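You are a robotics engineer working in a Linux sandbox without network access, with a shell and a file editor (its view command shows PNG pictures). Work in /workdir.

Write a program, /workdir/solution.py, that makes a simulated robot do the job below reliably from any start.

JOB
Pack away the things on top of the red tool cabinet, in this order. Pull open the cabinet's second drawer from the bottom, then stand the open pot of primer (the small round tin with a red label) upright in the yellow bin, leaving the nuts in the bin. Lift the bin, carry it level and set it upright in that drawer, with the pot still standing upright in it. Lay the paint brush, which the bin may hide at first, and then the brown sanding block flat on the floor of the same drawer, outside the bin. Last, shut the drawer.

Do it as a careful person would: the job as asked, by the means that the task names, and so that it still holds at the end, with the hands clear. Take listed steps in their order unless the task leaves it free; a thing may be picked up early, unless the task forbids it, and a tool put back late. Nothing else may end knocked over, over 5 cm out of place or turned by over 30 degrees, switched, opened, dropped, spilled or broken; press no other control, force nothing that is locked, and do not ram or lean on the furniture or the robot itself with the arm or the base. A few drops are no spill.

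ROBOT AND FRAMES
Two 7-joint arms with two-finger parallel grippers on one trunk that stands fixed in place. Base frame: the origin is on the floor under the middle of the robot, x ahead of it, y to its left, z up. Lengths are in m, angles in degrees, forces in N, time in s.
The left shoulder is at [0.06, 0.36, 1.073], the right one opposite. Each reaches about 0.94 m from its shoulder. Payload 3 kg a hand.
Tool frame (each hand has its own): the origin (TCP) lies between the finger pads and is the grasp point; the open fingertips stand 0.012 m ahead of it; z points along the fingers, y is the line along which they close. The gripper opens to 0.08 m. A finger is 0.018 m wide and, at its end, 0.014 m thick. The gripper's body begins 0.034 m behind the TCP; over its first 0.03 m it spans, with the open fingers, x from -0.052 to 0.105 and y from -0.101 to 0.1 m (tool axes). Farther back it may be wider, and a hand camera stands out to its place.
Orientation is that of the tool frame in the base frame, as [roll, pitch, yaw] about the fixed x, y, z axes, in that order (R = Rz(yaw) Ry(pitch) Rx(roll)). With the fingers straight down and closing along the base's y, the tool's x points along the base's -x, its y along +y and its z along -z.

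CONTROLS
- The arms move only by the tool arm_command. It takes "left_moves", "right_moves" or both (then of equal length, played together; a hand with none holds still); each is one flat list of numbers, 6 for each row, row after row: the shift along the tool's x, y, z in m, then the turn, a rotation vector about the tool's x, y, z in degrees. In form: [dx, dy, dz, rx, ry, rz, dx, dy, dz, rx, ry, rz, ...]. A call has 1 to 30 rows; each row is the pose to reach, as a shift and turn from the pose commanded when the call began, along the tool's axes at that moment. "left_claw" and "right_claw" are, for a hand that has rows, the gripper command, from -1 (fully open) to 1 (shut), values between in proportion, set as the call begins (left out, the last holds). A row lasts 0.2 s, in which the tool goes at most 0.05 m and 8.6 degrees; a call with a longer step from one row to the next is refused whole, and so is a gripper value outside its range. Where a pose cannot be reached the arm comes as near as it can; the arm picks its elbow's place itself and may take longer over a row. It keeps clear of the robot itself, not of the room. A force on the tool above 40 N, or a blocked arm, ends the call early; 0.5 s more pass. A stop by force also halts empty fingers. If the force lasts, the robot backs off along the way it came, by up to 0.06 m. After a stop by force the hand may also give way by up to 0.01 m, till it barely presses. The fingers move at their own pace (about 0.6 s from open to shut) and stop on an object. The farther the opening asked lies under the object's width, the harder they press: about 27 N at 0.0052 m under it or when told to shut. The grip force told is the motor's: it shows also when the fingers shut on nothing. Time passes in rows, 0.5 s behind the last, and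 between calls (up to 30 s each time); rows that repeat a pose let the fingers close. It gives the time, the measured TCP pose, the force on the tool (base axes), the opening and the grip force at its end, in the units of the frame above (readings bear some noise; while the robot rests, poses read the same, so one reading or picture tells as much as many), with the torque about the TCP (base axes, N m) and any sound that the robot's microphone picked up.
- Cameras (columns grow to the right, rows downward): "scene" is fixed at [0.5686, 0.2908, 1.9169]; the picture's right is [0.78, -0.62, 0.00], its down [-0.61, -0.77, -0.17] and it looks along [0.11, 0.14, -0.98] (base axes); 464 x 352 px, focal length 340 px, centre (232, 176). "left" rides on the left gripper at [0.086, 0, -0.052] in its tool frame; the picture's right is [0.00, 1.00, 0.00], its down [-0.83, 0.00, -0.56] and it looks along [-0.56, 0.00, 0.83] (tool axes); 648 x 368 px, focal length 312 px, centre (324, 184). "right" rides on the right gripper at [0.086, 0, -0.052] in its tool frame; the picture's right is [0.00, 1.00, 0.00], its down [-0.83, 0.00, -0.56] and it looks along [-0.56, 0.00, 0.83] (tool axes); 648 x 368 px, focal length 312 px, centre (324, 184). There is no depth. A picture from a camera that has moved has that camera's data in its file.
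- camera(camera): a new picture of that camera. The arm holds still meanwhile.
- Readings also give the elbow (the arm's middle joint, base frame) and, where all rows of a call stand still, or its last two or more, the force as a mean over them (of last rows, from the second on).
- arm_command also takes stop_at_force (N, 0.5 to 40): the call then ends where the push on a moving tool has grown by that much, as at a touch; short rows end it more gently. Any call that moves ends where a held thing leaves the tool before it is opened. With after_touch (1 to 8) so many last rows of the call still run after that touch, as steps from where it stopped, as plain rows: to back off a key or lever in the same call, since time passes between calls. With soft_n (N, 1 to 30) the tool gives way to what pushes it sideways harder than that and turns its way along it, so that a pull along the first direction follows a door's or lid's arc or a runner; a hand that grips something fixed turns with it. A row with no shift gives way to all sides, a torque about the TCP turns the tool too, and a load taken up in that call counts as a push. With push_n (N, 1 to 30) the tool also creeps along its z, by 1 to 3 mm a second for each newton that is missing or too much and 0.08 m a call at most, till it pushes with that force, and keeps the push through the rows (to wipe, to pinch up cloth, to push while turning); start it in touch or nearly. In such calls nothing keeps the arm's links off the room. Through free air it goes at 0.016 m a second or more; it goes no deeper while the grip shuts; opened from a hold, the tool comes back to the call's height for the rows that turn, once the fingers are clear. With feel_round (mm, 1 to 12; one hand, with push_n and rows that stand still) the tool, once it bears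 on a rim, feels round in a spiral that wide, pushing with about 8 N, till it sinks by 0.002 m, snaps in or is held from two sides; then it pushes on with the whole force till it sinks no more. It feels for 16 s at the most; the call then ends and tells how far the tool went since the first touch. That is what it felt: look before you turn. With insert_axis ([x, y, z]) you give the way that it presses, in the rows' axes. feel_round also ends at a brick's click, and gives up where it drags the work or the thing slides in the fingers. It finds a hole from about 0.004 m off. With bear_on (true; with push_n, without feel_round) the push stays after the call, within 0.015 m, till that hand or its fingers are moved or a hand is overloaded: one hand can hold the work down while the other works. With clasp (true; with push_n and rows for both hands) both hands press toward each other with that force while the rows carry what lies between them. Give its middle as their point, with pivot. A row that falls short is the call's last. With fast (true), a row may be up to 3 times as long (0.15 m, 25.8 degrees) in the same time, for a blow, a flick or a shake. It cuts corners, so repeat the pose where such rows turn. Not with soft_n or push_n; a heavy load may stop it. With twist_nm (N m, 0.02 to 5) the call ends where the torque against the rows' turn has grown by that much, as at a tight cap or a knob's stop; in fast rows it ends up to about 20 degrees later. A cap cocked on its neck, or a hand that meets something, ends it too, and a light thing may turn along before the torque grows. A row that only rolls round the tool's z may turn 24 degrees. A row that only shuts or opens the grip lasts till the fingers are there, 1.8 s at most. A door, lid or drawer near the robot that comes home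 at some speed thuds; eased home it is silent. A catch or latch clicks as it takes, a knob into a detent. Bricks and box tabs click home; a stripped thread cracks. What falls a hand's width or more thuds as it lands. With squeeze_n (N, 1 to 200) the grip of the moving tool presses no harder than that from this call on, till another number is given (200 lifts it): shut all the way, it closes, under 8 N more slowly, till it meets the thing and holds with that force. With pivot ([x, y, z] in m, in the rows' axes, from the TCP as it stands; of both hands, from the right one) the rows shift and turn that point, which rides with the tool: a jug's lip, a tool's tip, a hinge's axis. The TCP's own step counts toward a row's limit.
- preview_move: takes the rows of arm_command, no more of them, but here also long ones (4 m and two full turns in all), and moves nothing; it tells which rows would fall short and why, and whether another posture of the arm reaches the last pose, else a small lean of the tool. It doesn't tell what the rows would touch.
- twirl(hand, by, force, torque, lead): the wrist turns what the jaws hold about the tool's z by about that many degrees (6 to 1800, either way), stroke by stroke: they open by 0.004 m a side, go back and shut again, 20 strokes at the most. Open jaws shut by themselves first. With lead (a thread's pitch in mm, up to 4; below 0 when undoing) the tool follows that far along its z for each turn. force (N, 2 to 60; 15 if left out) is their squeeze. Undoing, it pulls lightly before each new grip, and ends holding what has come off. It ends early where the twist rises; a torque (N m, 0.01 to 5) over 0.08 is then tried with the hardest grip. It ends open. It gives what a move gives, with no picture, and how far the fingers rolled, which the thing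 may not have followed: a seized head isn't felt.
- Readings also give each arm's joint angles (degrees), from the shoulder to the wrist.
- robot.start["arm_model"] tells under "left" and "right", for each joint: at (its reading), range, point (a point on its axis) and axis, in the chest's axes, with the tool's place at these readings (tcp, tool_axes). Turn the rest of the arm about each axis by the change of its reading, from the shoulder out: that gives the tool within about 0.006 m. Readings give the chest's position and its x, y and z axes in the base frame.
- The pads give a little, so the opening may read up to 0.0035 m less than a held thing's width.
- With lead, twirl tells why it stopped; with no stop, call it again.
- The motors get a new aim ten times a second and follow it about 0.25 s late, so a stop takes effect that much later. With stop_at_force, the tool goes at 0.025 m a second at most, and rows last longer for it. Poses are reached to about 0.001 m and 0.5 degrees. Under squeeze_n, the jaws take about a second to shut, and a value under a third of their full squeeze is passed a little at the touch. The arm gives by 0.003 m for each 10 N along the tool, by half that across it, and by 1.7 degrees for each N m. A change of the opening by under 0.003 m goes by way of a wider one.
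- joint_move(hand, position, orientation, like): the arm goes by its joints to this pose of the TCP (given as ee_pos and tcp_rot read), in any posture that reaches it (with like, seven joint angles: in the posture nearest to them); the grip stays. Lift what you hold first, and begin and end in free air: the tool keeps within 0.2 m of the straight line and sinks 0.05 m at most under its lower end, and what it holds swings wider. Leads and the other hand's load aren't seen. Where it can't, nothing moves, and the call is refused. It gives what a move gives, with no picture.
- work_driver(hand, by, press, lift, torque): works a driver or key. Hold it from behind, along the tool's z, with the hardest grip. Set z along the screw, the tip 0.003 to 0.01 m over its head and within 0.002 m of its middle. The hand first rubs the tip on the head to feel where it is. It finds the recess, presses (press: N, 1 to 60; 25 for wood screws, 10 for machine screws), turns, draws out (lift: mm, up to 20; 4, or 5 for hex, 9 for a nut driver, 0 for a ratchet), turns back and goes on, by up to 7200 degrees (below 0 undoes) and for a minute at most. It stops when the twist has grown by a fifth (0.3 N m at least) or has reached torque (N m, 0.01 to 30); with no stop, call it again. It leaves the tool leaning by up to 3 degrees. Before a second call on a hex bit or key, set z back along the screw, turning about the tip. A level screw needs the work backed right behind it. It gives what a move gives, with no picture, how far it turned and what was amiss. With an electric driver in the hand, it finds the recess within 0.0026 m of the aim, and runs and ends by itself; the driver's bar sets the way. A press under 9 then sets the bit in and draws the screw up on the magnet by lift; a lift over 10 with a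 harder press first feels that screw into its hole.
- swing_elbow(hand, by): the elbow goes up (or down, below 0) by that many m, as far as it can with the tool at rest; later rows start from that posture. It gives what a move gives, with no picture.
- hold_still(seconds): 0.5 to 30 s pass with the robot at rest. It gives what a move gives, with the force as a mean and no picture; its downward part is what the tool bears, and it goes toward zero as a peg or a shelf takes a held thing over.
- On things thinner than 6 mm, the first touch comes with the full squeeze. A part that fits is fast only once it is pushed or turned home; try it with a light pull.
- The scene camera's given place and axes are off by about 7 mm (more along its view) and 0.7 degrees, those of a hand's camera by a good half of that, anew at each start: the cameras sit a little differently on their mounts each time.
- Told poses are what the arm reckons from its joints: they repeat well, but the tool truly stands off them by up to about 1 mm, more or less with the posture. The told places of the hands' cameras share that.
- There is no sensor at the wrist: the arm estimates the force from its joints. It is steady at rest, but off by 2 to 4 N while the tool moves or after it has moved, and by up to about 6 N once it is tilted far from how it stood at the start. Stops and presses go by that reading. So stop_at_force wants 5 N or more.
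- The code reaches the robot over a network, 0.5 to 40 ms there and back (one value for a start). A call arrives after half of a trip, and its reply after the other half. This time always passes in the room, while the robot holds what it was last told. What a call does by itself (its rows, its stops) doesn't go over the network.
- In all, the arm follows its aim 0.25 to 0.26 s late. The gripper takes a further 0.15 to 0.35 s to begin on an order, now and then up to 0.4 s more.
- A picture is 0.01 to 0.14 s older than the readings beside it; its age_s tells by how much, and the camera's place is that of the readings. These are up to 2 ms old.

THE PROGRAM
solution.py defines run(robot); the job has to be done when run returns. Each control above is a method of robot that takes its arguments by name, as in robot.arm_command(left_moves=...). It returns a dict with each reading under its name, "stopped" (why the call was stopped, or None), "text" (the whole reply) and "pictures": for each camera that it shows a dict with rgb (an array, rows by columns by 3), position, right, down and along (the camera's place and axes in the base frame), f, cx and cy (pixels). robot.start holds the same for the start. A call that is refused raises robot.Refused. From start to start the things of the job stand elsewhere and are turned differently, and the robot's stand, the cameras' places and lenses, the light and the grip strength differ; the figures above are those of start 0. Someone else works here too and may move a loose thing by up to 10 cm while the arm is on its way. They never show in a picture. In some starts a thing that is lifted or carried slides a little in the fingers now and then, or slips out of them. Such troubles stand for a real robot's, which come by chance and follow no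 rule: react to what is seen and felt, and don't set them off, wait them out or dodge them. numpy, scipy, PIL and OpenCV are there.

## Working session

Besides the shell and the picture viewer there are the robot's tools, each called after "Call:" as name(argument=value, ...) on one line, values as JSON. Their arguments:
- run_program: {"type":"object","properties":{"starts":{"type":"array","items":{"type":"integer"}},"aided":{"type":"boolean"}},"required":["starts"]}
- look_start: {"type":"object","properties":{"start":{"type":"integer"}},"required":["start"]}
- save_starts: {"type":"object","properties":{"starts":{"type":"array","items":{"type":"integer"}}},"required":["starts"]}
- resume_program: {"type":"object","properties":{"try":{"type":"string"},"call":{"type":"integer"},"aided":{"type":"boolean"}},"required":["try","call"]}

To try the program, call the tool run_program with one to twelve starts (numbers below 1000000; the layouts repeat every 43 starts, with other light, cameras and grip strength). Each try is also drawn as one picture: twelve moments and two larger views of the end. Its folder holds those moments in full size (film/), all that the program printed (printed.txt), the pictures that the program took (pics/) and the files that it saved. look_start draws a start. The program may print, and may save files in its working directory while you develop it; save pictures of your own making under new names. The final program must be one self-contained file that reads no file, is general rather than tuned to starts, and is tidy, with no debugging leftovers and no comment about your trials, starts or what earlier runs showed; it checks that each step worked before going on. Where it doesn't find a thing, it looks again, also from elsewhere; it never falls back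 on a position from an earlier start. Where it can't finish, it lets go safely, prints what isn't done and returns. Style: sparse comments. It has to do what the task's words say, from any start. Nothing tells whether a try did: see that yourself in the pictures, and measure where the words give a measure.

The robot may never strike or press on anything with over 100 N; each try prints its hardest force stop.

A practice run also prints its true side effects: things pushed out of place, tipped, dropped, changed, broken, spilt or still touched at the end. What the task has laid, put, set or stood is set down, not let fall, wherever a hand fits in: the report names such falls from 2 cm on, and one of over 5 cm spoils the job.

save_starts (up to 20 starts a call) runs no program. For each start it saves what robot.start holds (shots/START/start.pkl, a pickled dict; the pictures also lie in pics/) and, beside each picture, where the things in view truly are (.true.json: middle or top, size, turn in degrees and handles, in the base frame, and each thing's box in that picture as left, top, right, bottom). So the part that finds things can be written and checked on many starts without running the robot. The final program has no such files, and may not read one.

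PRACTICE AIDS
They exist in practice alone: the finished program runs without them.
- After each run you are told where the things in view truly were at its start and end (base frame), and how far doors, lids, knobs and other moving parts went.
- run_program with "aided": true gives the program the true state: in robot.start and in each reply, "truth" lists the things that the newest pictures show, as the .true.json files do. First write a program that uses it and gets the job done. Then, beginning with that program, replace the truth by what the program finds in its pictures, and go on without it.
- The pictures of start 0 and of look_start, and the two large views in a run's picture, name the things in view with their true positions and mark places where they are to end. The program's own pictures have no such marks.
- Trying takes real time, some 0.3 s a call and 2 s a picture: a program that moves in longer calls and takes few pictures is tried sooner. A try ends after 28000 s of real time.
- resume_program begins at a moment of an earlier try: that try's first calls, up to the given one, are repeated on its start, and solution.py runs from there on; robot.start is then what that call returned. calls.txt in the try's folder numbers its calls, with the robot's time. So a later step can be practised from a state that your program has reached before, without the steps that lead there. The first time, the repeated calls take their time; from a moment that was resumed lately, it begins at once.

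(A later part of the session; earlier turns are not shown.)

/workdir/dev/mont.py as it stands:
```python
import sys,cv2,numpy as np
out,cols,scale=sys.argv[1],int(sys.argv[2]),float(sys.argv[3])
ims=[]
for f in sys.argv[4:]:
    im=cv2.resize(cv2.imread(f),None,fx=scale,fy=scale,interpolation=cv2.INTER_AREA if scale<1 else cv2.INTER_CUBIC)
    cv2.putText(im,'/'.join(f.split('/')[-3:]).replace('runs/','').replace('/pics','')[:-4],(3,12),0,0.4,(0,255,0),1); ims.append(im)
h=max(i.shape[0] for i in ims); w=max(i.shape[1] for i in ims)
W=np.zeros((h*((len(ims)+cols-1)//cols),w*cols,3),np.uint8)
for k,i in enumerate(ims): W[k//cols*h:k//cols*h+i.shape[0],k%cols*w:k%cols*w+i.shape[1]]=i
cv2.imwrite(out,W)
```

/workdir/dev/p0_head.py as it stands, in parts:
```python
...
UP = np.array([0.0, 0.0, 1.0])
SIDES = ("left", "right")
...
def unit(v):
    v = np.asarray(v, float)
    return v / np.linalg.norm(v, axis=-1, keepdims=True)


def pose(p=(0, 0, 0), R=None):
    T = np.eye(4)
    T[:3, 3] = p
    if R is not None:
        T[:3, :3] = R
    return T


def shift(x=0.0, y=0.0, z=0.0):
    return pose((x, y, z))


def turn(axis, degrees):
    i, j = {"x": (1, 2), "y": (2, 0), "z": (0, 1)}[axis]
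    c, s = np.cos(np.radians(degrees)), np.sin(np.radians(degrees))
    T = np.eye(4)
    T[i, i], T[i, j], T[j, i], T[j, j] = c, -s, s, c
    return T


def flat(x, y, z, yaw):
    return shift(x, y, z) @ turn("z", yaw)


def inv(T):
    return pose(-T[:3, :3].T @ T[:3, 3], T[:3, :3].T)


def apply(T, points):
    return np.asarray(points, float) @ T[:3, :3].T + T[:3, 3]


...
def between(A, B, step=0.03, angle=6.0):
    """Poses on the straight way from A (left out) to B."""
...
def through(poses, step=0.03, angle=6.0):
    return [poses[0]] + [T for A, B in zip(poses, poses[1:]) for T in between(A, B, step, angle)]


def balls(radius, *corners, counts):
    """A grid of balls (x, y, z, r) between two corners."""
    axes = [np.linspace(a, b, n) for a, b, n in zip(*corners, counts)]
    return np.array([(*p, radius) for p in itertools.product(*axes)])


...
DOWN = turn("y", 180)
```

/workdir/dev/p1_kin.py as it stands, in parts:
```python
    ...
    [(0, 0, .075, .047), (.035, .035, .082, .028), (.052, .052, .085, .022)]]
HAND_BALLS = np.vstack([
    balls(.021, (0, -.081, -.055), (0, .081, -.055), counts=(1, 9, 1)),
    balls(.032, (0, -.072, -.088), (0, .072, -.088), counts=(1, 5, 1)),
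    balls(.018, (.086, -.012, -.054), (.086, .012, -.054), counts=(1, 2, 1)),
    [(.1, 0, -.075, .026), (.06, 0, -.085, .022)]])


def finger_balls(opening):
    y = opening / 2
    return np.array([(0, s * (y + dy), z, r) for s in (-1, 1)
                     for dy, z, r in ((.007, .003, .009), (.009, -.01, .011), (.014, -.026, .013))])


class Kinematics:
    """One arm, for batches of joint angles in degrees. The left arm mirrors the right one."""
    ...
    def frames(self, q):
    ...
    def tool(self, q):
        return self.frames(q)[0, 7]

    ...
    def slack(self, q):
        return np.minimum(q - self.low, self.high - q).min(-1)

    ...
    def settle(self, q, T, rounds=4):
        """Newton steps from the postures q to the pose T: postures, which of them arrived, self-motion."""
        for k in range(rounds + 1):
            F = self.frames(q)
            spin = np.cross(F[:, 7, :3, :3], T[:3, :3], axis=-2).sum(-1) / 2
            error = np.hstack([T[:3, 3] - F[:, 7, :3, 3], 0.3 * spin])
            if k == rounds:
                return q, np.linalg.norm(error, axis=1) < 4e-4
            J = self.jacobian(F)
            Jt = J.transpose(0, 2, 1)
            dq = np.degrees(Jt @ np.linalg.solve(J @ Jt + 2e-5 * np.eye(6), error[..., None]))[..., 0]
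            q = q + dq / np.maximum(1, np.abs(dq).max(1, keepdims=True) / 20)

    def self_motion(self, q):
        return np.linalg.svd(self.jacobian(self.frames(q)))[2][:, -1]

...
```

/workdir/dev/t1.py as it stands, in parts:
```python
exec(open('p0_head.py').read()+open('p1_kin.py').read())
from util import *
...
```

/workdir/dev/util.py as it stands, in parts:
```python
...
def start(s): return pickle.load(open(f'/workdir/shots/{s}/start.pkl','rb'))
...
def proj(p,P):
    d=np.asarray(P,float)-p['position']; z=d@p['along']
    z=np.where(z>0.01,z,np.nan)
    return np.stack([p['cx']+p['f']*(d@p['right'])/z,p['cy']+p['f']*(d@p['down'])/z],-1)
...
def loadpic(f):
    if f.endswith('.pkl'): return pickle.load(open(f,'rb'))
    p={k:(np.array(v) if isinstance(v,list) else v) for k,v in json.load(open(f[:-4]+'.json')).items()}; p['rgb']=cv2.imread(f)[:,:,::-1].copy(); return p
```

```bash
cd /workdir/dev; python3 - <<'E'
s=open('p1_kin.py').read()
s=s.replace("[(.1, 0, -.075, .026), (.06, 0, -.085, .022)]])","[(.1, 0, -.075, .026), (.06, 0, -.085, .022), (-.035, 0, -.06, .028)]])")
s=s.replace('"""Newton steps from the postures q to the pose T: postures, which of them arrived, self-motion."""','"""Newton steps from the postures q to the pose T: the new postures, and which of them arrived."""')
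open('p1_kin.py','w').write(s)
E
cat > p2_plan.py <<'E'

# ---------------------------------------------------------------- planning round obstacles

def block(T, low, high, radius=0.0):
    """An upright box between two corners of the frame T, its plan grown by a radius."""
    low, high = np.array(low, float), np.array(high, float)
    return (*apply(T, (low + high) / 2), T[0, 0], T[1, 0], *(high - low) / 2, radius)


def distance(points, box):
    x, y, z, c, s, hx, hy, hz, radius = box
    dx, dy = points[..., 0] - x, points[..., 1] - y
    a, b = np.abs(c * dx + s * dy) - hx, np.abs(c * dy - s * dx) - hy
    plan = np.hypot(np.maximum(a, 0), np.maximum(b, 0)) + np.minimum(np.maximum(a, b), 0) - radius
    height = np.abs(points[..., 2] - z) - hz
    return np.hypot(np.maximum(plan, 0), np.maximum(height, 0)) + np.minimum(np.maximum(plan, height), 0)


def clearance(body, boxes):
    """The least gap between some balls and some boxes."""
    return min([(distance(body, box) - body[:, 3]).min() for box in boxes], default=1.0)


STAND = [block(pose(), (-.25, -.5, .695), (.168, .5, .742)),
         block(pose(), (0, 0, 0), (0, 0, .7), .08),
         block(pose(), (0, 0, 0), (0, 0, .08), .22),
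         block(pose(), (-.2, 0, .7), (-.06, 0, 2.0), .055),
         block(pose(), (-.03, .36, .7), (.06, .36, .87), .085),
         block(pose(), (-.03, -.36, .7), (.06, -.36, .87), .085)]


class Space:
    """Where one arm, with the given balls riding on its tool, is free to go."""

    def __init__(self, kin, boxes, other_arm, riding):
        self.kin, self.boxes, self.other_arm, self.riding = kin, boxes, other_arm, riding
        self.rng = np.random.default_rng(0)

    def room(self, q):
        """Spare distance of each posture; below zero it is not allowed."""
        q = np.atleast_2d(q)
        if not len(q):
            return np.zeros(0)
        centres, radii, link = self.kin.body(q, self.riding)
        radii = radii + np.where(link < 6, .012, np.where(link == 6, .005, 0))
        spare = np.minimum(0.08, (self.kin.slack(q) - 3) / 200)
        spare = np.minimum(spare, (q[:, 3] - 31) / 200)
        middle = (centres.max(0) + centres.min(0)) / 2
        spread = np.linalg.norm(centres - middle, axis=2).max(0) + radii + 0.08
        for box, first in [(b, 0) for b in self.boxes] + [(b, 2) for b in STAND]:
            near = (distance(middle, box) < spread) & (link >= first)
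            if near.any():
                spare = np.minimum(spare, (distance(centres[:, near], box) - radii[near]).min(1))
        apart = np.linalg.norm(middle[:, None] - self.other_arm[:, :3], axis=2) - self.other_arm[:, 3]
        i, j = np.nonzero(apart < spread[:, None] + .025)
        if len(i):
            d = np.linalg.norm(centres[:, i] - self.other_arm[j, :3], axis=2)
            spare = np.minimum(spare, (d - radii[i] - self.other_arm[j, 3] - .025).min(1))
        forearm = (link == 4) & (np.cumsum(link == 4) <= 3)
        for a, b, extra in ((link <= 1, link >= 5, 0.0), (forearm, link == 7, -.01)):
            A, B = centres[:, a], centres[:, b]
            d2 = (A * A).sum(2)[:, :, None] + (B * B).sum(2)[:, None] - 2 * A @ B.transpose(0, 2, 1)
            d = np.sqrt(np.maximum(d2, 0)) - radii[a][:, None] - radii[b] - extra
            spare = np.minimum(spare, d.min((1, 2)))
        return spare

    @staticmethod
    def strain(spare):
        return (1 - np.clip(spare / 0.06, 0, 1)) ** 2

    def postures(self, T, count=72):
        q = self.kin.postures(T, count)
        return q[self.room(q) > 0]

    def follow(self, starts, path, prices=None, width=20, swing=7.0):
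        """Beam search for postures along a path of tool poses: a list of (cost, postures), best first."""
        q = np.atleast_2d(starts)
        cost = np.zeros(len(q)) if prices is None else np.array(prices, float)
        trails = q[:, None]
        for T in path[1:]:
            if not len(q):
                break
            drift = self.kin.self_motion(q)
            steps = (0, -swing, swing) if swing else (0,)
            parent = np.tile(np.arange(len(q)), len(steps))
            new, arrived = self.kin.settle(np.vstack([q + s * drift for s in steps]), T)
            change = np.linalg.norm(new - q[parent], axis=1)
            keep = arrived & (change < 32)
            new, parent, change = new[keep], parent[keep], change[keep]
            spare = self.room(new)
            total = cost[parent] + (self.strain(spare) + (change / 25) ** 2) / len(path)
            order = np.argsort(total)
            order = order[spare[order] > 0]
            cell = 9.0
            while True:
                distinct = np.sort(np.unique(np.floor(new[order] / cell), axis=0, return_index=True)[1])
                if len(distinct) <= width or cell > 100:
                    break
                cell *= 1.4
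            order = order[distinct][:width]
            q, cost = new[order], total[order]
            trails = np.concatenate([trails[parent[order]], q[:, None]], 1)
        return [(cost[i], trails[i]) for i in np.argsort(cost)]

    def line(self, a, b):
        sweep = np.radians(np.abs(b - a)) @ [.8, .8, .55, .55, .28, .28, .16]
        return np.linspace(a, b, int(sweep / 0.025) + 2)

    def route(self, start, goals, effort=500):
        """A free way in joint space to one of the goals, as a list of postures, or None."""
        goals = np.atleast_2d(goals)
        goals = goals[np.argsort(np.linalg.norm(goals - start, axis=1))]
        ends = np.vstack([start, goals])
        allowance = np.minimum(self.room(ends) - .003, .012)

        def free(a, b):
            q = self.line(a, b)
            need = (allowance + np.linalg.norm(q[:, None] - ends, axis=2) / 1500).min(1)
            good = self.room(q) >= np.minimum(need, .012)
            return q, len(q) if good.all() else int(np.argmin(good))

        def joined(a, b):
            q, n = free(a, b)
            return n == len(q)

        def grow(tree, target):
            nodes, parents = tree
            i = int(np.argmin(np.linalg.norm(np.array(nodes) - target, axis=1)))
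            q, n = free(nodes[i], target)
            if n < len(q) and n < 5:
                return False, False
            nodes.append(q[-1] if n == len(q) else q[n - 3])
            parents.append(i)
            return True, n == len(q)

        def trail(tree):
            i, out = len(tree[0]) - 1, []
            while i >= 0:
                out.append(tree[0][i])
                i = tree[1][i]
            return out

        for goal in goals[:3]:
            if joined(start, goal):
                return [start, goal]
        trees = ([start], [-1]), (list(goals), [-1] * len(goals))
        for k in range(effort):
            a, b = trees[k % 2], trees[1 - k % 2]
            centre = a[0][self.rng.integers(len(a[0]))]
            target = np.clip(centre + self.rng.normal(0, 28, 7), self.kin.low + 8, self.kin.high - 8)
            if grow(a, target)[0] and grow(b, a[0][-1])[1]:
                way = trail(trees[0])[::-1] + trail(trees[1])[1:]
                break
        else:
            return None
        for _ in range(60):
            if len(way) < 3:
                break
            i, j = np.sort(self.rng.choice(len(way) - 1, 2, replace=False))
            a = way[i] + (way[i + 1] - way[i]) * self.rng.choice([0, self.rng.random()])
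            b = way[j + 1] + (way[j] - way[j + 1]) * self.rng.choice([0, self.rng.random()])
            if joined(a, b):
                way = way[:i + 1] + [a, b] + way[j + 1:]
                way = way[:1] + [q for p, q in zip(way, way[1:]) if np.abs(p - q).max() > 1e-6]
        return way

E
cat > p3_arm.py <<'E'

# ---------------------------------------------------------------- driving the robot

class Trouble(Exception):
    """A step did not work out."""


class Arm:
    """One arm of the real robot. `readings` is shared and always holds the newest reply."""

    def __init__(self, robot, side, readings):
        self.robot, self.side, self.readings = robot, side, readings
        self.kin = Kinematics(side, robot.start)
        self.load = np.zeros((0, 4))

    def read(self, name):
        return np.array(self.readings[f"{self.side}_{name}"], float)

    @property
    def q(self):
        return self.read("joint angles")

    @property
    def T(self):
        return pose(self.read("ee_pos"), Rotation.from_euler("xyz", self.read("tcp_rot"), degrees=True).as_matrix())

    @property
    def opening(self):
        return float(self.read("grip_width"))

    def riding(self, opening=None):
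        return np.vstack([HAND_BALLS, finger_balls(self.opening if opening is None else opening), self.load])

    def body(self):
        centres, radii, _ = self.kin.body(self.q, self.riding())
        return np.column_stack([centres[0], radii])

    def call(self, control, **arguments):
        reply = getattr(self.robot, control)(**arguments)
        self.readings.update(reply)
        DBG(self, control, arguments, reply)
        return reply["stopped"]

    def rows(self, poses, **options):
        """Plays tool poses as rows; tells why it stopped early, if it did."""
        for i in range(0, len(poses), 30):
            back, rows = inv(self.T), []
            for T in poses[i:i + 30]:
                D = back @ T
                rows += [*D[:3, 3], *Rotation.from_matrix(D[:3, :3]).as_rotvec(degrees=True)]
            stopped = self.call("arm_command", **{self.side + "_moves": [float(v) for v in rows]}, **options)
            if stopped:
                return stopped
        return None

    def slide(self, T, step=0.02, angle=4.0, **options):
        return self.rows(between(self.T, T, step, angle), **options)

    def grip(self, opening, **options):
        claw = float(np.clip(1 - opening / 0.04, -1, 1))
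        self.call("arm_command", **{self.side + "_moves": [0.0] * 24, self.side + "_claw": claw}, **options)

    def step(self, q, depth=0):
        T = self.kin.tool(q)
        try:
            return self.call("joint_move", hand=self.side, position=T[:3, 3].tolist(), like=q.tolist(),
                             orientation=Rotation.from_matrix(T[:3, :3]).as_euler("xyz", degrees=True).tolist())
        except self.robot.Refused as refusal:
            DBG(self, "refused", q, refusal)
            if depth == 2:
                raise Trouble(f"the {self.side} arm refused a move: {refusal}")
            return self.step((self.q + q) / 2, depth + 1) or self.step(q, depth + 1)

    def travel(self, way):
        """Runs along a way in joint space, in pieces short enough for the robot to keep to it."""
        for a, b in zip(way, way[1:]):
            tips = self.kin.frames(np.linspace(a, b, 9))[:, 7, :3, 3]
            length = np.linalg.norm(np.diff(tips, axis=0), axis=1).sum()
            n = int(np.ceil(max(length / 0.16, np.abs(b - a).max() / 40, 1e-3)))
            for q in np.linspace(a, b, n + 1)[1:]:
                stopped = self.step(q)
                if stopped:
                    raise Trouble(f"the {self.side} arm was stopped: {stopped}")

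E
cat > dbg.py <<'E'
import pickle as _pk, time as _tm
_N=[0]
def DBG(arm,control,args,reply):
    if control=='refused': print('   REFUSED',arm.side,np.round(args,1),reply); return
    _N[0]+=1
    e=''
    if control=='joint_move': e='dq %.1f'%np.abs(arm.q-args['like']).max()
    else: e=' '.join(f'{k}={v if not k.endswith("moves") else len(v)//6}' for k,v in args.items()).replace(arm.side+'_','')
    print(f"  #{_N[0]} {reply['clock']} {arm.side[0]} {control[:5]} {e} p{arm.read('ee_pos').round(3).tolist()} F{arm.read('ft_force').tolist()} T{arm.read('ft_torque').tolist()} w{arm.opening} {arm.read('finger_force')} q{arm.q.round().astype(int).tolist()}",reply['stopped'] or '', *[l for l in reply['text'].split('\n') if 'sound' in l or 'heard' in l or 'microphone' in l])
def SAVE(name,p):
    _pk.dump(p,open(name+'.pkl','wb'))
E
cat > expbase.py <<'E'
def cabinet_boxes(C,out=0.0):
    b=[block(C,(.028,-.342,.05),(.49,.342,.96)),
       block(C,(.028,-.342,.9),(.042,.342,.974)),block(C,(.476,-.342,.9),(.49,.342,.974)),
       block(C,(.028,-.342,.9),(.49,-.328,.974)),block(C,(.028,.328,.9),(.49,.342,.974)),
       block(C,(.08,-.41,.86),(.44,-.34,.95)),
       block(C,(-.225,-2,.8),(.52,-.5,.9)),block(C,(-.2,-2,0),(.5,-.53,.8)),block(C,(-.2,-1.2,.8),(.45,-.63,1.6)),
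       block(C,(.02,.54,0),(.6,1.5,2.2)),block(C,(.62,-2,0),(.8,2,2.5))]
    for z in (.922,.829,.735,.641,.315): b.append(block(C,(-.005,-.29,z-.013),(.03,.29,z+.013)))
    D=C@shift(x=-out)
    b+=[block(D,(-.005,-.29,.533),(.03,.29,.559))]
    if out: b+=[block(D,(.028,-.315,.33),(.046,.315,.56)),block(D,(.03,-.31,.33),(.45,-.29,.55)),block(D,(.03,.29,.33),(.45,.31,.55)),block(D,(.03,-.31,.3),(.45,.31,.335))]
    return b
class X:
    def __init__(s,robot):
        s.robot=robot; s.rd=dict(robot.start); s.arms={h:Arm(robot,h,s.rd) for h in SIDES}
        s.T={}; s.upd(robot.start)
        t=s.T['fifth tool cabinet drawer']; ax=np.array(t['axis']); h=np.array(t['handles'][0])-ax*t['now']
        s.C=flat(h[0],h[1],0,np.round(np.degrees(np.arctan2(-ax[1],-ax[0])))); s.out=t['now']
        s.extra=[block(s.C,(.05,-.3,.96),(.45,.3,1.09))]
    def upd(s,rep):
        tr=rep.get('truth',[])
        if isinstance(tr,dict): tr=[t for v in tr.values() for t in (v['things'] if isinstance(v,dict) else v)]
        for t in tr:
            if 'top' not in t: s.T[t['name']]=t
    def space(s,h,things=True,fingers=True):
        a=s.arms[h]; o=s.arms['left' if h=='right' else 'right']
        return Space(a.kin,cabinet_boxes(s.C,s.out)+(s.extra if things else []),o.body(),a.riding() if fingers else HAND_BALLS)
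    def go(s,h,T,things=True):
        a=s.arms[h]; sp=s.space(h,things); G=sp.postures(T,150); r=sp.room(G); G=G[r>r.max()*.6]
        way=sp.route(a.q,G); a.travel(way)
    def pic(s,c,name):
        rep=s.robot.camera(camera=c); _N[0]+=1; s.upd(rep); p=rep['pictures'][c]; SAVE(name,p); cv2.imwrite(name+'.png',p['rgb'][:,:,::-1]); return p
    def tell(s,*names):
        s.upd(s.robot.camera(camera='scene')); _N[0]+=1
        for n in names: print('TRUTH',{k:v for k,v in s.T[n].items() if k in('name','centre','yaw','tilt','now','foot_top_z')})
def lookT(cam,target,right):
    a=unit(np.asarray(target,float)-cam); y=np.asarray(right,float); y=unit(y-a*(y@a)); d=np.cross(a,y)
    C=np.column_stack([y,d,a]); T=np.column_stack([[0,1,0],unit([-.828,0,-.561]),unit([-.561,0,.828])])
    R=C@T.T
    return pose(np.asarray(cam)-R@np.array([.086,0,-.052]),R)
E
cat > e2.py <<'E'
def run(robot):
    print(str(robot.start['truth'])[:200])
    x=X(robot); R=x.arms['right']; L=x.arms['left']
    x.go('right',flat(.40,-.1,1.3,0)@DOWN)
    x.go('left',lookT(np.array([0.40,0.17,1.35]),[0.40,-0.1,1.35],[1,0,0])); x.pic('left','a')
    x.go('right',flat(.40,-.1,1.3,90)@DOWN); x.pic('left','b')
    x.go('right',flat(.40,-.1,1.3,180)@DOWN); x.pic('left','c')
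    R.grip(0); x.pic('left','d'); x.pic('right','e')
    q=R.q; T=R.kin.tool(q)
    for i in range(3):
        n=R.kin.self_motion(q[None]); q,ok=R.kin.settle(q[None]+15*n*np.sign(n[0,0]),T); q=q[0]; R.step(q)
    for i in range(3): R.slide(shift(z=.01*i)@T)
E
cat > mk.sh <<'E'
cd /workdir/dev; cat p0_head.py p1_kin.py p2_plan.py p3_arm.py dbg.py expbase.py $1 > ../solution.py
E
sh mk.sh e2.py
```

```text
(no output)
```

Call:
run_program(starts=[4], aided=true)

```text
start 4: the program ran to its end; ended at 21 s after 22 calls; force stops 0; side effects: none; picture: runs/007_start4/film.png
truly, at the start (base frame, m): fifth tool cabinet drawer middle [0.715, 0.05, 0.433], slid to 0.0 (shut 0.0, open 0.375); primer pot middle [0.737, -0.186, 0.997], turned -101.0 degrees; nut bin top [0.71, 0.05, 0.964], turned -180.0 degrees; nut bin middle [0.71, 0.05, 1.022], turned -180.0 degrees; paint brush middle [0.925, 0.095, 0.968], turned -160.0 degrees; sanding block middle [0.662, 0.294, 0.975], turned -27.0 degrees; nut middle [0.756, -0.028, 0.968], turned 41.0 degrees; nut middle [0.757, 0.099, 0.968], turned 51.0 degrees
truly, at the end (base frame, m): fifth tool cabinet drawer middle [0.715, 0.05, 0.433], slid to 0.0 (shut 0.0, open 0.375); primer pot middle [0.737, -0.186, 0.997], turned -101.0 degrees; nut bin top [0.71, 0.05, 0.964], turned -180.0 degrees; nut bin middle [0.71, 0.05, 1.022], turned -180.0 degrees; paint brush middle [0.925, 0.095, 0.968], turned -160.0 degrees
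truly, parts that move: fifth tool cabinet drawer slides from 0 (shut) to 375 (open) mm: 0 at the start, 0 to 0 on the way, 0 at the end
[{'name': 'fifth tool cabinet drawer', 'centre': [0.715, 0.05, 0.433], 'handles': [[0.558, 0.05, 0.538]], 'moves': 'slides', 'axis': [-1.0, 0.0, 0.0], 'now': 0.0, 'shut_open': [0.0, 0.375]}, {'name': 
  #1 1.1 r joint dq 1.3 p[0.4, -0.1, 1.3] F[0.4, -0.6, 1.1] T[0.06, 0.0, 0.04] w0.0802 0.0 q[15, -23, 17, 107, 6, 94, 32] 
  #2 2.4 l joint dq 1.8 p[0.506, 0.225, 1.259] F[1.5, -1.8, 0.5] T[0.36, 0.11, -0.08] w0.0802 0.0 q[8, -22, 2, 117, 17, 78, -22] 
  #3 3.7 l joint dq 0.3 p[0.461, 0.138, 1.32] F[2.4, -1.6, 0.6] T[0.4, 0.19, -0.11] w0.0802 0.1 q[21, -28, -3, 119, 33, 74, -47] 
  #4 5.0 l joint dq 0.2 p[0.4, 0.079, 1.392] F[1.6, -1.8, -0.6] T[0.15, 0.18, 0.02] w0.0802 0.1 q[32, -34, -7, 120, 48, 71, -72] 
  #6 6.4 r joint dq 0.2 p[0.4, -0.101, 1.301] F[-1.0, 0.5, 0.2] T[-0.24, -0.04, -0.01] w0.0802 0.0 q[20, -22, 13, 107, 5, 94, 3] 
  #7 7.8 r joint dq 0.2 p[0.4, -0.101, 1.301] F[0.2, 1.0, 0.1] T[-0.23, 0.07, 0.07] w0.0802 0.1 q[25, -22, 10, 107, 4, 94, -26] 
  #8 9.2 r joint dq 0.3 p[0.4, -0.1, 1.3] F[-1.1, -1.2, 0.1] T[-0.01, -0.1, -0.05] w0.0802 0.1 q[30, -21, 6, 107, 2, 94, -55] 
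  #10 10.7 r joint dq 0.1 p[0.4, -0.1, 1.3] F[0.4, 1.0, -0.3] T[-0.14, -0.03, -0.03] w0.0802 0.0 q[34, -21, 3, 107, 1, 94, -84] 
  #11 12.0 r joint dq 0.1 p[0.4, -0.099, 1.3] F[-0.1, -0.1, -0.7] T[-0.05, -0.05, -0.04] w0.0802 0.0 q[38, -21, -1, 107, 0, 94, -112] 
  #12 13.4 r joint dq 0.1 p[0.4, -0.1, 1.3] F[-0.3, 0.8, 0.1] T[-0.31, 0.06, 0.03] w0.0802 0.1 q[43, -21, -4, 107, -2, 94, -141] 
  #14 15.6 r arm_c moves=4 claw=1.0 p[0.4, -0.1, 1.3] F[-0.3, 0.7, 0.1] T[-0.3, 0.05, 0.0] w0.0 17.9 q[43, -21, -4, 107, -2, 94, -141] 
  #17 16.6 r joint dq 1.5 p[0.4, -0.1, 1.3] F[-0.3, 0.2, -1.2] T[-0.05, 0.07, 0.11] w0.0 17.6 q[53, -22, -12, 107, -4, 94, -138] 
  #18 17.7 r joint dq 3.3 p[0.4, -0.1, 1.301] F[0.2, 0.8, -0.2] T[-0.13, 0.03, 0.02] w0.0 17.6 q[62, -23, -19, 107, -7, 95, -136] 
  #19 18.7 r joint dq 2.5 p[0.4, -0.1, 1.301] F[-0.3, 1.3, -0.8] T[-0.31, 0.03, 0.11] w0.0 18.5 q[74, -25, -27, 107, -11, 96, -132] 
  #20 19.4 r arm_c moves=1 p[0.401, -0.1, 1.3] F[-1.1, 0.8, 0.0] T[-0.15, -0.11, -0.01] w0.0 17.3 q[74, -24, -27, 107, -11, 95, -132] 
  #21 20.1 r arm_c moves=1 p[0.4, -0.1, 1.31] F[0.3, 0.8, -0.6] T[-0.14, -0.02, 0.02] w0.0 17.4 q[74, -24, -27, 105, -11, 97, -132] 
  #22 20.8 r arm_c moves=1 p[0.4, -0.099, 1.321] F[-0.2, 0.2, -1.0] T[-0.06, 0.03, -0.03] w0.0 17.9 q[74, -23, -27, 103, -11, 98, -132]
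```

```bash
cd /workdir/dev; cat > t2.py <<'E'
exec(open('p0_head.py').read()+open('p1_kin.py').read())
from util import *
def ortho(f,T,axis,off=0):
    p=loadpic(f); r=.0004
    A,Z=np.meshgrid(np.arange(-.13,.13,r),np.arange(-.17,.03,r))
    P=np.stack([A,A*0+off,Z],-1) if axis=='x' else np.stack([A*0+off,A,Z],-1)
    uv=proj(p,apply(T,P)).astype(np.float32)-.5
    im=cv2.remap(p['rgb'][:,:,::-1],uv[...,0],uv[...,1],cv2.INTER_CUBIC)
    for a in np.arange(-.12,.13,.02):
        for z in np.arange(-.16,.03,.02): cv2.circle(im,(int((a+.13)/r),int((z+.17)/r)),1,(0,0,255),-1)
        cv2.putText(im,'%.0f'%(a*100),(int((a+.13)/r),10),0,.35,(0,0,255))
    for z in np.arange(-.16,.03,.02): cv2.putText(im,'%.0f'%(z*100),(0,int((z+.17)/r)),0,.35,(0,0,255))
    for b in np.vstack([HAND_BALLS,finger_balls(.08 if 'd.' not in f else 0)]):
        cv2.circle(im,(int((b[0 if axis=='x' else 1]+.13)/r),int((b[2]+.17)/r)),int(b[3]/r),(0,200,0),1,cv2.LINE_AA)
    return im
d='../runs/007_start4/'
a=[ortho(d+'a.pkl',flat(.4,-.1,1.3,0)@DOWN,'x'),ortho(d+'b.pkl',flat(.4,-.1,1.3,90)@DOWN,'y'),ortho(d+'c.pkl',flat(.4,-.1,1.3,180)@DOWN,'x'),ortho(d+'d.pkl',flat(.4,-.1,1.3,180)@DOWN,'x')]
cv2.imwrite('v.png',np.vstack([np.hstack(a[:2]),np.hstack(a[2:])]))
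E
python3 t2.py
```

```text
(no output)
```

View /workdir/dev/v.png

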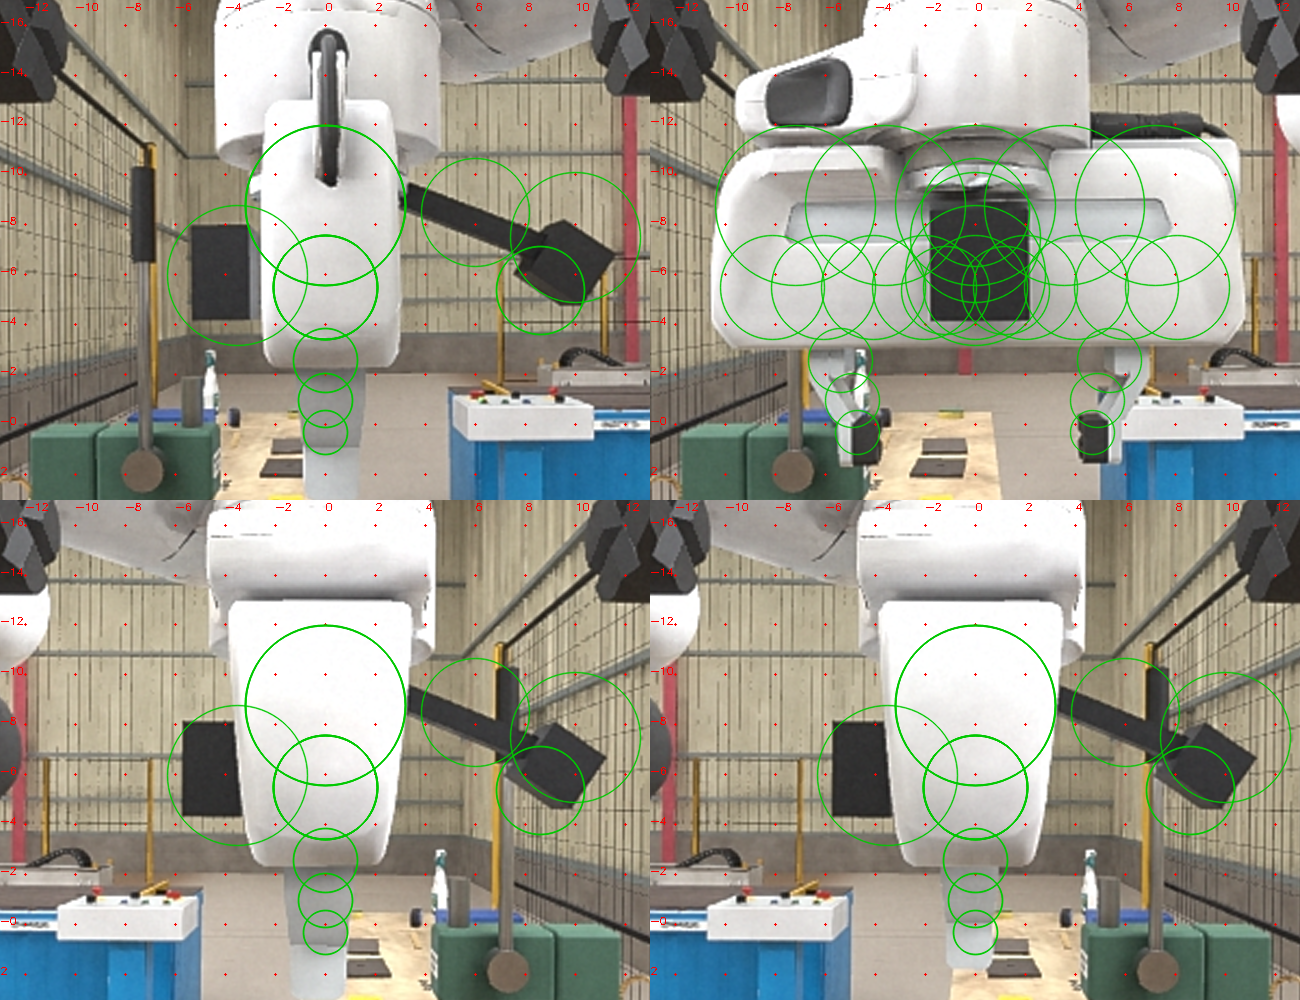

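```bash
cd /workdir/dev; python3 - <<'E'
s=open('p1_kin.py').read()
a=s.index('HAND_BALLS = '); b=s.index('def finger_balls')
s=s[:a]+'''HAND_BALLS = np.vstack([
    balls(.022, (0, -.08, -.056), (0, .08, -.056), counts=(1, 9, 1)),
    balls(.032, (0, -.072, -.086), (0, .072, -.086), counts=(1, 5, 1)),
    balls(.013, (-.042, -.009, -.055), (-.042, .009, -.072), counts=(1, 2, 2)),
    [(.094, 0, -.065, .021), (.066, 0, -.075, .012), (.045, 0, -.084, .012)]])


'''+s[b:]
open('p1_kin.py','w').write(s)
E
cat >> expbase.py <<'E'
def best_stroke(x,cands,things=True,swing=0,boxes=None,fingers=False):
    res=[]
    for h,path,info in cands:
        sp=x.space(h,things,fingers)
        if boxes is not None: sp.boxes=boxes
        if not len(sp.postures(path[-1],24)): continue
        S=sp.postures(path[0],36)
        if not len(S): continue
        tr=sp.follow(S,path,swing=swing)
        if tr: res.append((tr[0][0],h,path,tr[0][1],info))
    res.sort(key=lambda r:r[0]); print(len(res),'of',len(cands),[(round(r[0],2),r[1],r[4]) for r in res[:5]])
    return res
def goq(x,h,q,things=True):
    a=x.arms[h]; a.travel(x.space(h,things).route(a.q,q))
E
cat > e3.py <<'E'
def run(robot):
    x=X(robot); C=x.C
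    x.go('left',flat(.35,.45,1.25,0)@DOWN)
    c=[]
    for h in SIDES:
      for v in (-.2,-.1,0,.1,.2):
        for al in (-30,0,30):
          for cam in (90,-90):
            G=C@shift(0,v,.545)@turn('z',al)@turn('y',98)@turn('z',cam+90)@turn('z',90)
            c.append((h,through([G@shift(z=-.04),G,shift(*(-.13*C[:3,0]))@G]),(v,al,cam)))
    print(c[0][1][0].round(2))
    r=best_stroke(x,c); _,h,path,qs,info=r[0]; a=x.arms[h]
    a.grip(.06); goq(x,h,qs[0]); x.pic(h,'a'); G=path[0]@shift(z=.04)
    a.slide(G,stop_at_force=10); a.grip(0); x.pic(h,'b')
    for d in (.005,.015,.04,.08,.13): a.slide(shift(*(-d*C[:3,0]))@G)
    print('pred',qs[-1].round())
    a.grip(.06); a.slide(a.T@shift(z=-.03)); x.tell('fifth tool cabinet drawer'); x.out=x.T['fifth tool cabinet drawer']['now']
    x.pic(h,'c'); a.grip(0)
    c=[]
    for h2 in [h]:
      for v in (-.2,-.1,0,.1,.2):
        for l1 in (0,15,30):
          for cam in (0,180):
            P=lambda u,z,l: C@shift(u,v,z)@turn('y',l)@DOWN@turn('z',cam)
            c.append((h2,through([P(.068-x.out,.61,-10),P(.068-x.out,.548,-10),P(.055-.34,.548,l1)]),(v,l1,cam)))
    r=best_stroke(x,c,boxes=cabinet_boxes(C)); _,h,path,qs,info=r[0]
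    goq(x,h,qs[0]); x.pic(h,'d'); a.slide(path[3],stop_at_force=8); x.pic(h,'e')
    for T in path[4::2]+[path[-1]]: a.slide(T)
    print('pred',qs[-1].round()); x.tell('fifth tool cabinet drawer'); x.out=x.T['fifth tool cabinet drawer']['now']
    a.slide(shift(*(C[:3,0]*.02+UP*.06))@a.T); x.pic(h,'f')
    x.go(h,lookT(apply(C,(-.17,0,.85)),apply(C,(-.17,0,.3)),C[:3,1])); x.pic(h,'g')
    x.go(h,flat(.35,-.45 if h=='right' else .45,1.25,0)@DOWN); x.pic('scene','h')
E
sh mk.sh e3.py
```

```text
(no output)
```

Call:
run_program(starts=[4], aided=true)

```text
start 4: the program crashed; ended at 47 s after 40 calls; force stops 1, the hardest at 51 N; side effects: none; picture: runs/008_start4/film.png
truly, at the start (base frame, m): fifth tool cabinet drawer middle [0.715, 0.05, 0.433], slid to 0.0 (shut 0.0, open 0.375); primer pot middle [0.737, -0.186, 0.997], turned -101.0 degrees; nut bin top [0.71, 0.05, 0.964], turned -180.0 degrees; nut bin middle [0.71, 0.05, 1.022], turned -180.0 degrees; paint brush middle [0.925, 0.095, 0.968], turned -160.0 degrees; sanding block middle [0.662, 0.294, 0.975], turned -27.0 degrees; nut middle [0.756, -0.028, 0.968], turned 41.0 degrees; nut middle [0.757, 0.099, 0.968], turned 51.0 degrees
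truly, at the end (base frame, m): fifth tool cabinet drawer middle [0.368, 0.05, 0.433], slid to 0.347 (shut 0.0, open 0.375); primer pot middle [0.737, -0.186, 0.997], turned -101.0 degrees; nut bin top [0.71, 0.05, 0.964], turned -180.0 degrees; nut bin middle [0.71, 0.05, 1.022], turned -180.0 degrees; fifth tool cabinet drawer inside top [0.464, 0.05, 0.366], turned -90.0 degrees; paint brush middle [0.925, 0.095, 0.968], turned -160.0 degrees; sanding block middle [0.662, 0.294, 0.975], turned -27.0 degrees
truly, parts that move: fifth tool cabinet drawer slides from 0 (shut) to 375 (open) mm: 0 at the start, 0 to 347 on the way, 347 at the end; top tool cabinet drawer slides from 0 (shut) to 375 (open) mm: 0 at the start, 0 to 0 on the way, 0 at the end; second tool cabinet drawer slides from 0 (shut) to 375 (open) mm: 0 at the start, 0 to 0 on the way, 0 at the end; third tool cabinet drawer slides from 0 (shut) to 375 (open) mm: 0 at the start, 0 to 0 on the way, 0 at the end; fourth tool cabinet drawer slides from 0 (shut) to 375 (open) mm: 0 at the start, 0 to 0 on the way, 0 at the end; bottom tool cabinet drawer slides from 0 (shut) to 375 (open) mm: 0 at the start, 0 to 0 on the way, 0 at the end
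0.23, 0.242, 0.543] F[2.4, -1.1, -1.9] T[-0.21, 0.23, -0.09] w0.0 27.8 q[2, 68, 3, 133, 79, 46, -62] 
  #27 34.6 l joint dq 0.2 p[0.299, 0.3, 0.545] F[1.1, -1.1, -1.0] T[0.15, 0.29, -0.03] w0.0 28.0 q[12, 60, 2, 135, 51, 18, -36] 
  #28 36.0 l joint dq 0.7 p[0.434, 0.247, 0.594] F[0.2, -0.9, 0.6] T[0.04, 0.14, -0.07] w0.0 27.9 q[21, 54, 2, 136, 25, -8, -11] 
  #29 37.1 l joint dq 0.6 p[0.496, 0.25, 0.611] F[0.9, -2.3, 0.2] T[0.37, -0.06, -0.01] w0.0 28.3 q[17, 54, 1, 134, 11, -18, 6] 
  #31 40.2 l arm_c moves=4 stop_at_force=8 p[0.497, 0.25, 0.547] F[0.6, -0.9, 0.1] T[0.2, 0.0, -0.01] w0.0 27.6 q[16, 66, 1, 125, 11, -21, 6] 
  #33 41.1 l arm_c moves=2 p[0.468, 0.25, 0.548] F[3.8, 1.5, -1.1] T[0.36, 0.1, -0.01] w0.0 28.2 q[16, 64, 2, 129, 11, -18, 6] 
  #34 42.4 l arm_c moves=3 p[0.412, 0.251, 0.547] F[2.3, -1.6, -0.6] T[0.36, 0.29, -0.07] w0.0 27.9 q[14, 61, 4, 133, 10, -10, 6] 
  #35 43.5 l arm_c moves=3 p[0.357, 0.25, 0.548] F[2.8, -1.3, -0.8] T[0.26, 0.09, 0.06] w0.0 27.9 q[13, 60, 5, 137, 10, -2, 6] 
  #36 44.6 l arm_c moves=3 p[0.301, 0.25, 0.548] F[2.8, -0.5, -3.4] T[0.05, 0.02, -0.08] w0.0 28.0 q[12, 60, 7, 139, 10, 5, 6] 
  #37 45.6 l arm_c moves=2 p[0.273, 0.25, 0.549] F[2.1, -1.1, -2.0] T[0.25, 0.18, -0.14] w0.0 28.5 q[11, 60, 8, 140, 10, 8, 6] 
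pred [ 11.  61.   8. 140.  11.   9.   6.]
TRUTH {'name': 'fifth tool cabinet drawer', 'centre': [0.368, 0.05, 0.433], 'now': 0.3469}
  #39 46.9 l arm_c moves=4 p[0.293, 0.25, 0.608] F[1.4, -0.5, -1.3] T[0.16, 0.29, -0.02] w0.0 27.7 q[10, 48, 8, 146, 10, 15, 7] 
Traceback (most recent call last):
  File "solution.py", line 559, in run
    x.go(h,lookT(apply(C,(-.17,0,.85)),apply(C,(-.17,0,.3)),C[:3,1])); x.pic(h,'g')
    ~~~~^^^^^^^^^^^^^^^^^^^^^^^^^^^^^^^^^^^^^^^^^^^^^^^^^^^^^^^^^^^^^
  File "solution.py", line 503, in go
    a=s.arms[h]; sp=s.space(h,things); G=sp.postures(T,150); r=sp.room(G); G=G[r>r.max()*.6]
                                                                                 ~~~~~^^
ValueError: zero-size array to reduction operation maximum which has no identity
```

```bash
cd /workdir; head -36 runs/008_start4/printed.txt | cut -c1-260; python3 dev/mont.py dev/v.png 3 .8 runs/008_start4/[a-f].png
```

```text
  #1 1.9 l joint dq 0.2 p[0.446, 0.401, 1.242] F[1.2, -0.8, -1.4] T[0.32, 0.19, -0.15] w0.0802 0.1 q[-4, -30, -1, 124, -2, 87, -4] 
  #2 3.1 l joint dq 0.4 p[0.35, 0.45, 1.25] F[1.2, -1.1, 0.1] T[0.29, 0.06, -0.05] w0.0802 0.0 q[-6, -45, -7, 132, -5, 93, -11] 
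[[-0.5  -0.12  0.86  0.52]
 [-0.87  0.07 -0.5  -0.13]
 [ 0.   -0.99 -0.14  0.55]
 [ 0.    0.    0.    1.  ]]
26 of 60 [(np.float64(0.2), 'left', (0.2, -30, 90)), (np.float64(0.22), 'left', (0.1, -30, 90)), (np.float64(0.23), 'right', (-0.1, 0, 90)), (np.float64(0.23), 'left', (0, 0, -90)), (np.float64(0.23), 'left', (-0.1, 0, 90))]
  #3 6.4 l arm_c moves=4 claw=-0.5 p[0.35, 0.45, 1.25] F[1.0, -1.6, -0.2] T[0.29, 0.07, 0.07] w0.06 0.1 q[-6, -45, -7, 132, -5, 93, -12] 
  #4 8.0 l joint dq 0.2 p[0.378, 0.457, 1.109] F[2.0, -2.3, 0.5] T[0.3, 0.22, -0.12] w0.06 0.0 q[-11, -27, -8, 138, 2, 89, -16] 
  #5 9.2 l joint dq 1.3 p[0.35, 0.454, 0.972] F[2.1, -0.2, -0.5] T[0.03, 0.37, 0.04] w0.06 0.1 q[-15, -9, -10, 144, 9, 84, -21] 
  #6 10.7 l joint dq 3.0 p[0.411, 0.361, 0.898] F[2.7, -0.3, -0.6] T[-0.11, 0.21, -0.06] w0.06 0.0 q[-13, 13, -8, 138, 40, 85, -41] 
  #7 12.1 l joint dq 1.1 p[0.472, 0.296, 0.809] F[2.3, -0.6, 0.3] T[-0.07, 0.17, -0.05] w0.06 0.0 q[-17, 35, 0, 132, 70, 85, -61] 
  #8 13.6 l joint dq 0.2 p[0.505, 0.268, 0.688] F[1.5, -1.1, 1.2] T[0.06, -0.04, 0.15] w0.06 0.0 q[-16, 57, 2, 126, 102, 87, -81] 
  #9 15.0 l joint dq 1.1 p[0.521, 0.267, 0.576] F[1.0, -1.2, 0.9] T[0.24, -0.05, 0.06] w0.06 0.1 q[-16, 75, 6, 118, 130, 88, -100] 
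  #10 15.9 l joint dq 0.3 p[0.524, 0.27, 0.551] F[1.0, -1.4, 1.1] T[0.19, 0.01, 0.4] w0.06 0.1 q[-14, 79, 6, 116, 138, 89, -104] 
  #12 18.0 l arm_c moves=2 stop_at_force=10 p[0.558, 0.25, 0.545] F[-0.1, -1.3, 0.8] T[0.08, -0.01, 0.32] w0.06 0.1 q[-13, 80, 9, 111, 142, 85, -104] 
  #13 19.9 l arm_c moves=4 claw=1.0 p[0.557, 0.25, 0.543] F[-1.5, -0.4, -2.2] T[-0.09, -0.19, 0.35] w0.0262 36.3 q[-13, 81, 9, 110, 141, 85, -104] 
  #15 20.7 l arm_c moves=1 p[0.556, 0.25, 0.543] F[7.3, -0.9, -14.3] T[-0.46, -0.33, 0.26] w0.0262 35.5 q[-13, 81, 9, 110, 141, 86, -104] 
  #16 21.4 l arm_c moves=1 p[0.542, 0.25, 0.543] F[6.4, 1.0, -19.9] T[-0.49, -0.44, 0.35] w0.0262 35.8 q[-13, 80, 8, 112, 141, 87, -104] 
  #17 22.3 l arm_c moves=2 p[0.515, 0.25, 0.543] F[3.2, 3.0, -31.1] T[-0.65, -0.55, 0.04] w0.0262 36.0 q[-14, 80, 8, 116, 140, 89, -106] 
  #18 23.5 l arm_c moves=2 p[0.479, 0.251, 0.543] F[1.1, 0.6, -6.2] T[-0.29, -0.34, 0.25] w0.0262 36.3 q[-15, 82, 7, 120, 138, 94, -109] stopped in row 2 (left hand): the force on the tool passed its limit at 51 N (the readings are from after the stop); the co
  #19 24.6 l arm_c moves=3 p[0.427, 0.25, 0.543] F[4.4, 3.2, -15.0] T[-0.64, -0.68, -0.04] w0.0262 36.1 q[-16, 84, 5, 125, 136, 99, -113] 
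pred [ -15.   83.    5.  125.  137.   99. -113.]
  #20 27.2 l arm_c moves=4 claw=-0.5 p[0.427, 0.251, 0.543] F[1.8, -0.6, 1.4] T[0.15, -0.01, 0.22] w0.0597 0.0 q[-16, 84, 5, 124, 135, 100, -113] 
  #21 28.1 l arm_c moves=2 p[0.4, 0.265, 0.551] F[1.0, -1.8, 1.8] T[0.15, 0.02, 0.45] w0.0597 0.0 q[-17, 83, 3, 129, 134, 101, -115] 
TRUTH {'name': 'fifth tool cabinet drawer', 'centre': [0.585, 0.05, 0.433], 'now': 0.1297}
  #24 29.9 l arm_c moves=4 claw=1.0 p[0.4, 0.264, 0.551] F[1.0, -1.5, 1.7] T[0.17, 0.07, 0.44] w0.0 27.8 q[-17, 83, 3, 129, 134, 101, -115] 
13 of 30 [(np.float64(0.2), 'left', (0.2, 30, 0)), (np.float64(0.2), 'left', (0.1, 30, 0)), (np.float64(0.2), 'left', (0, 30, 0)), (np.float64(0.2), 'left', (-0.1, 30, 0)), (np.float64(0.21), 'left', (-0.2, 30, 0))]
  #25 31.9 l joint dq 1.1 p[0.293, 0.193, 0.551] F[1.4, -0.5, 1.7] T[0.27, -0.08, 0.13] w0.0 28.3 q[-8, 75, 4, 131, 106, 73, -89] 
  #26 33.3 l joint dq 0.3 p[0.23, 0.242, 0.543] F[2.4, -1.1, -1.9] T[-0.21, 0.23, -0.09] w0.0 27.8 q[2, 68, 3, 133, 79, 46, -62] 
  #27 34.6 l joint dq 0.2 p[0.299, 0.3, 0.545] F[1.1, -1.1, -1.0] T[0.15, 0.29, -0.03] w0.0 28.0 q[12, 60, 2, 135, 51, 18, -36] 
  #28 36.0 l joint dq 0.7 p[0.434, 0.247, 0.594] F[0.2, -0.9, 0.6] T[0.04, 0.14, -0.07] w0.0 27.9 q[21, 54, 2, 136, 25, -8, -11] 
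  #29 37.1 l joint dq 0.6 p[0.496, 0.25, 0.611] F[0.9, -2.3, 0.2] T[0.37, -0.06, -0.01] w0.0 28.3 q[17, 54, 1, 134, 11, -18, 6] 
  #31 40.2 l arm_c moves=4 stop_at_force=8 p[0.497, 0.25, 0.547] F[0.6, -0.9, 0.1] T[0.2, 0.0, -0.01] w0.0 27.6 q[16, 66, 1, 125, 11, -21, 6] 
  #33 41.1 l arm_c moves=2 p[0.468, 0.25, 0.548] F[3.8, 1.5, -1.1] T[0.36, 0.1, -0.01] w0.0 28.2 q[16, 64, 2, 129, 11, -18, 6] 
  #34 42.4 l arm_c moves=3 p[0.412, 0.251, 0.547] F[2.3, -1.6, -0.6] T[0.36, 0.29, -0.07] w0.0 27.9 q[14, 61, 4, 133, 10, -10, 6] 
```

View /workdir/dev/v.png

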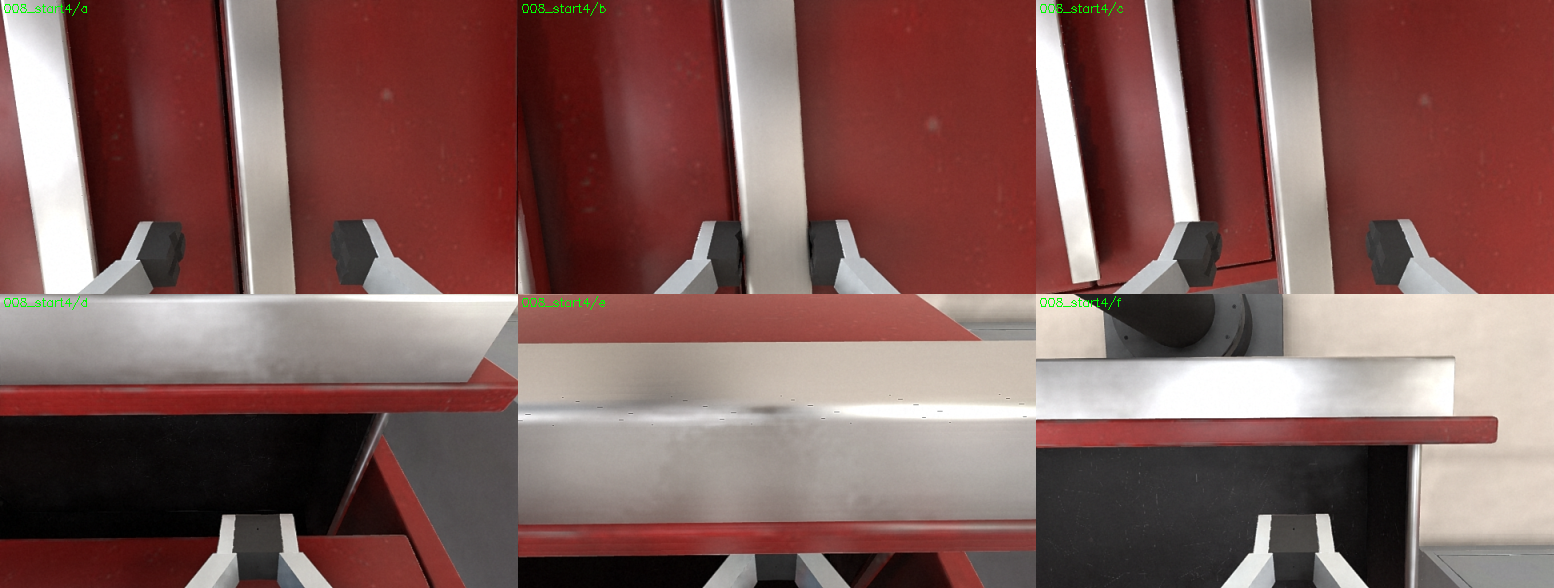

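```bash
cd /workdir/dev; cat > e4.py <<'E'
def ft(a,n):
    a.call('hold_still',seconds=.5)
def run(robot):
    x=X(robot); C=x.C; a=x.arms['right']; h='right'
    x.go('left',flat(.35,.5,1.25,0)@DOWN)
    p=np.array(x.T['primer pot']['centre']); b=np.array(x.T['nut bin']['centre'])
    G=flat(p[0],p[1]+.049,1.034-.008,0)@DOWN
    a.grip(.04); x.go(h,shift(z=.1)@G); x.pic(h,'a'); a.slide(G,stop_at_force=10); a.grip(0); x.pic(h,'b'); x.tell('primer pot')
    a.slide(shift(z=.03)@G,step=.01); x.pic(h,'c'); x.tell('primer pot'); ft(a,1)
    a.slide(shift(z=.16)@G); x.tell('primer pot'); a.call('hold_still',seconds=5); x.tell('primer pot')
    P=flat(b[0],b[1]+.049,1.046-.008,0)@DOWN
    x.extra=[]; x.go(h,shift(z=.148)@P); x.tell('primer pot'); x.pic(h,'d')
    a.slide(shift(z=.02)@P); x.tell('primer pot'); x.pic(h,'e')
    a.slide(shift(z=-.002)@P,stop_at_force=6); x.tell('primer pot'); a.grip(.025); x.tell('primer pot','nut bin'); x.pic(h,'f')
    a.slide(shift(z=.1)@P)
    G=flat(b[0]-.071,b[1],1.085-.012,90)@DOWN
    x.go(h,shift(z=.06)@G); x.pic(h,'g'); a.slide(G,stop_at_force=10); a.grip(0); x.tell('primer pot','nut bin'); x.pic(h,'h')
    for z in (.01,.02,.03,.05):
        a.slide(shift(z=z)@G,step=.005); x.tell('primer pot','nut bin')
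    x.pic(h,'i'); a.call('hold_still',seconds=5); x.tell('primer pot','nut bin')
E
sh mk.sh e4.py
```

```text
(no output)
```

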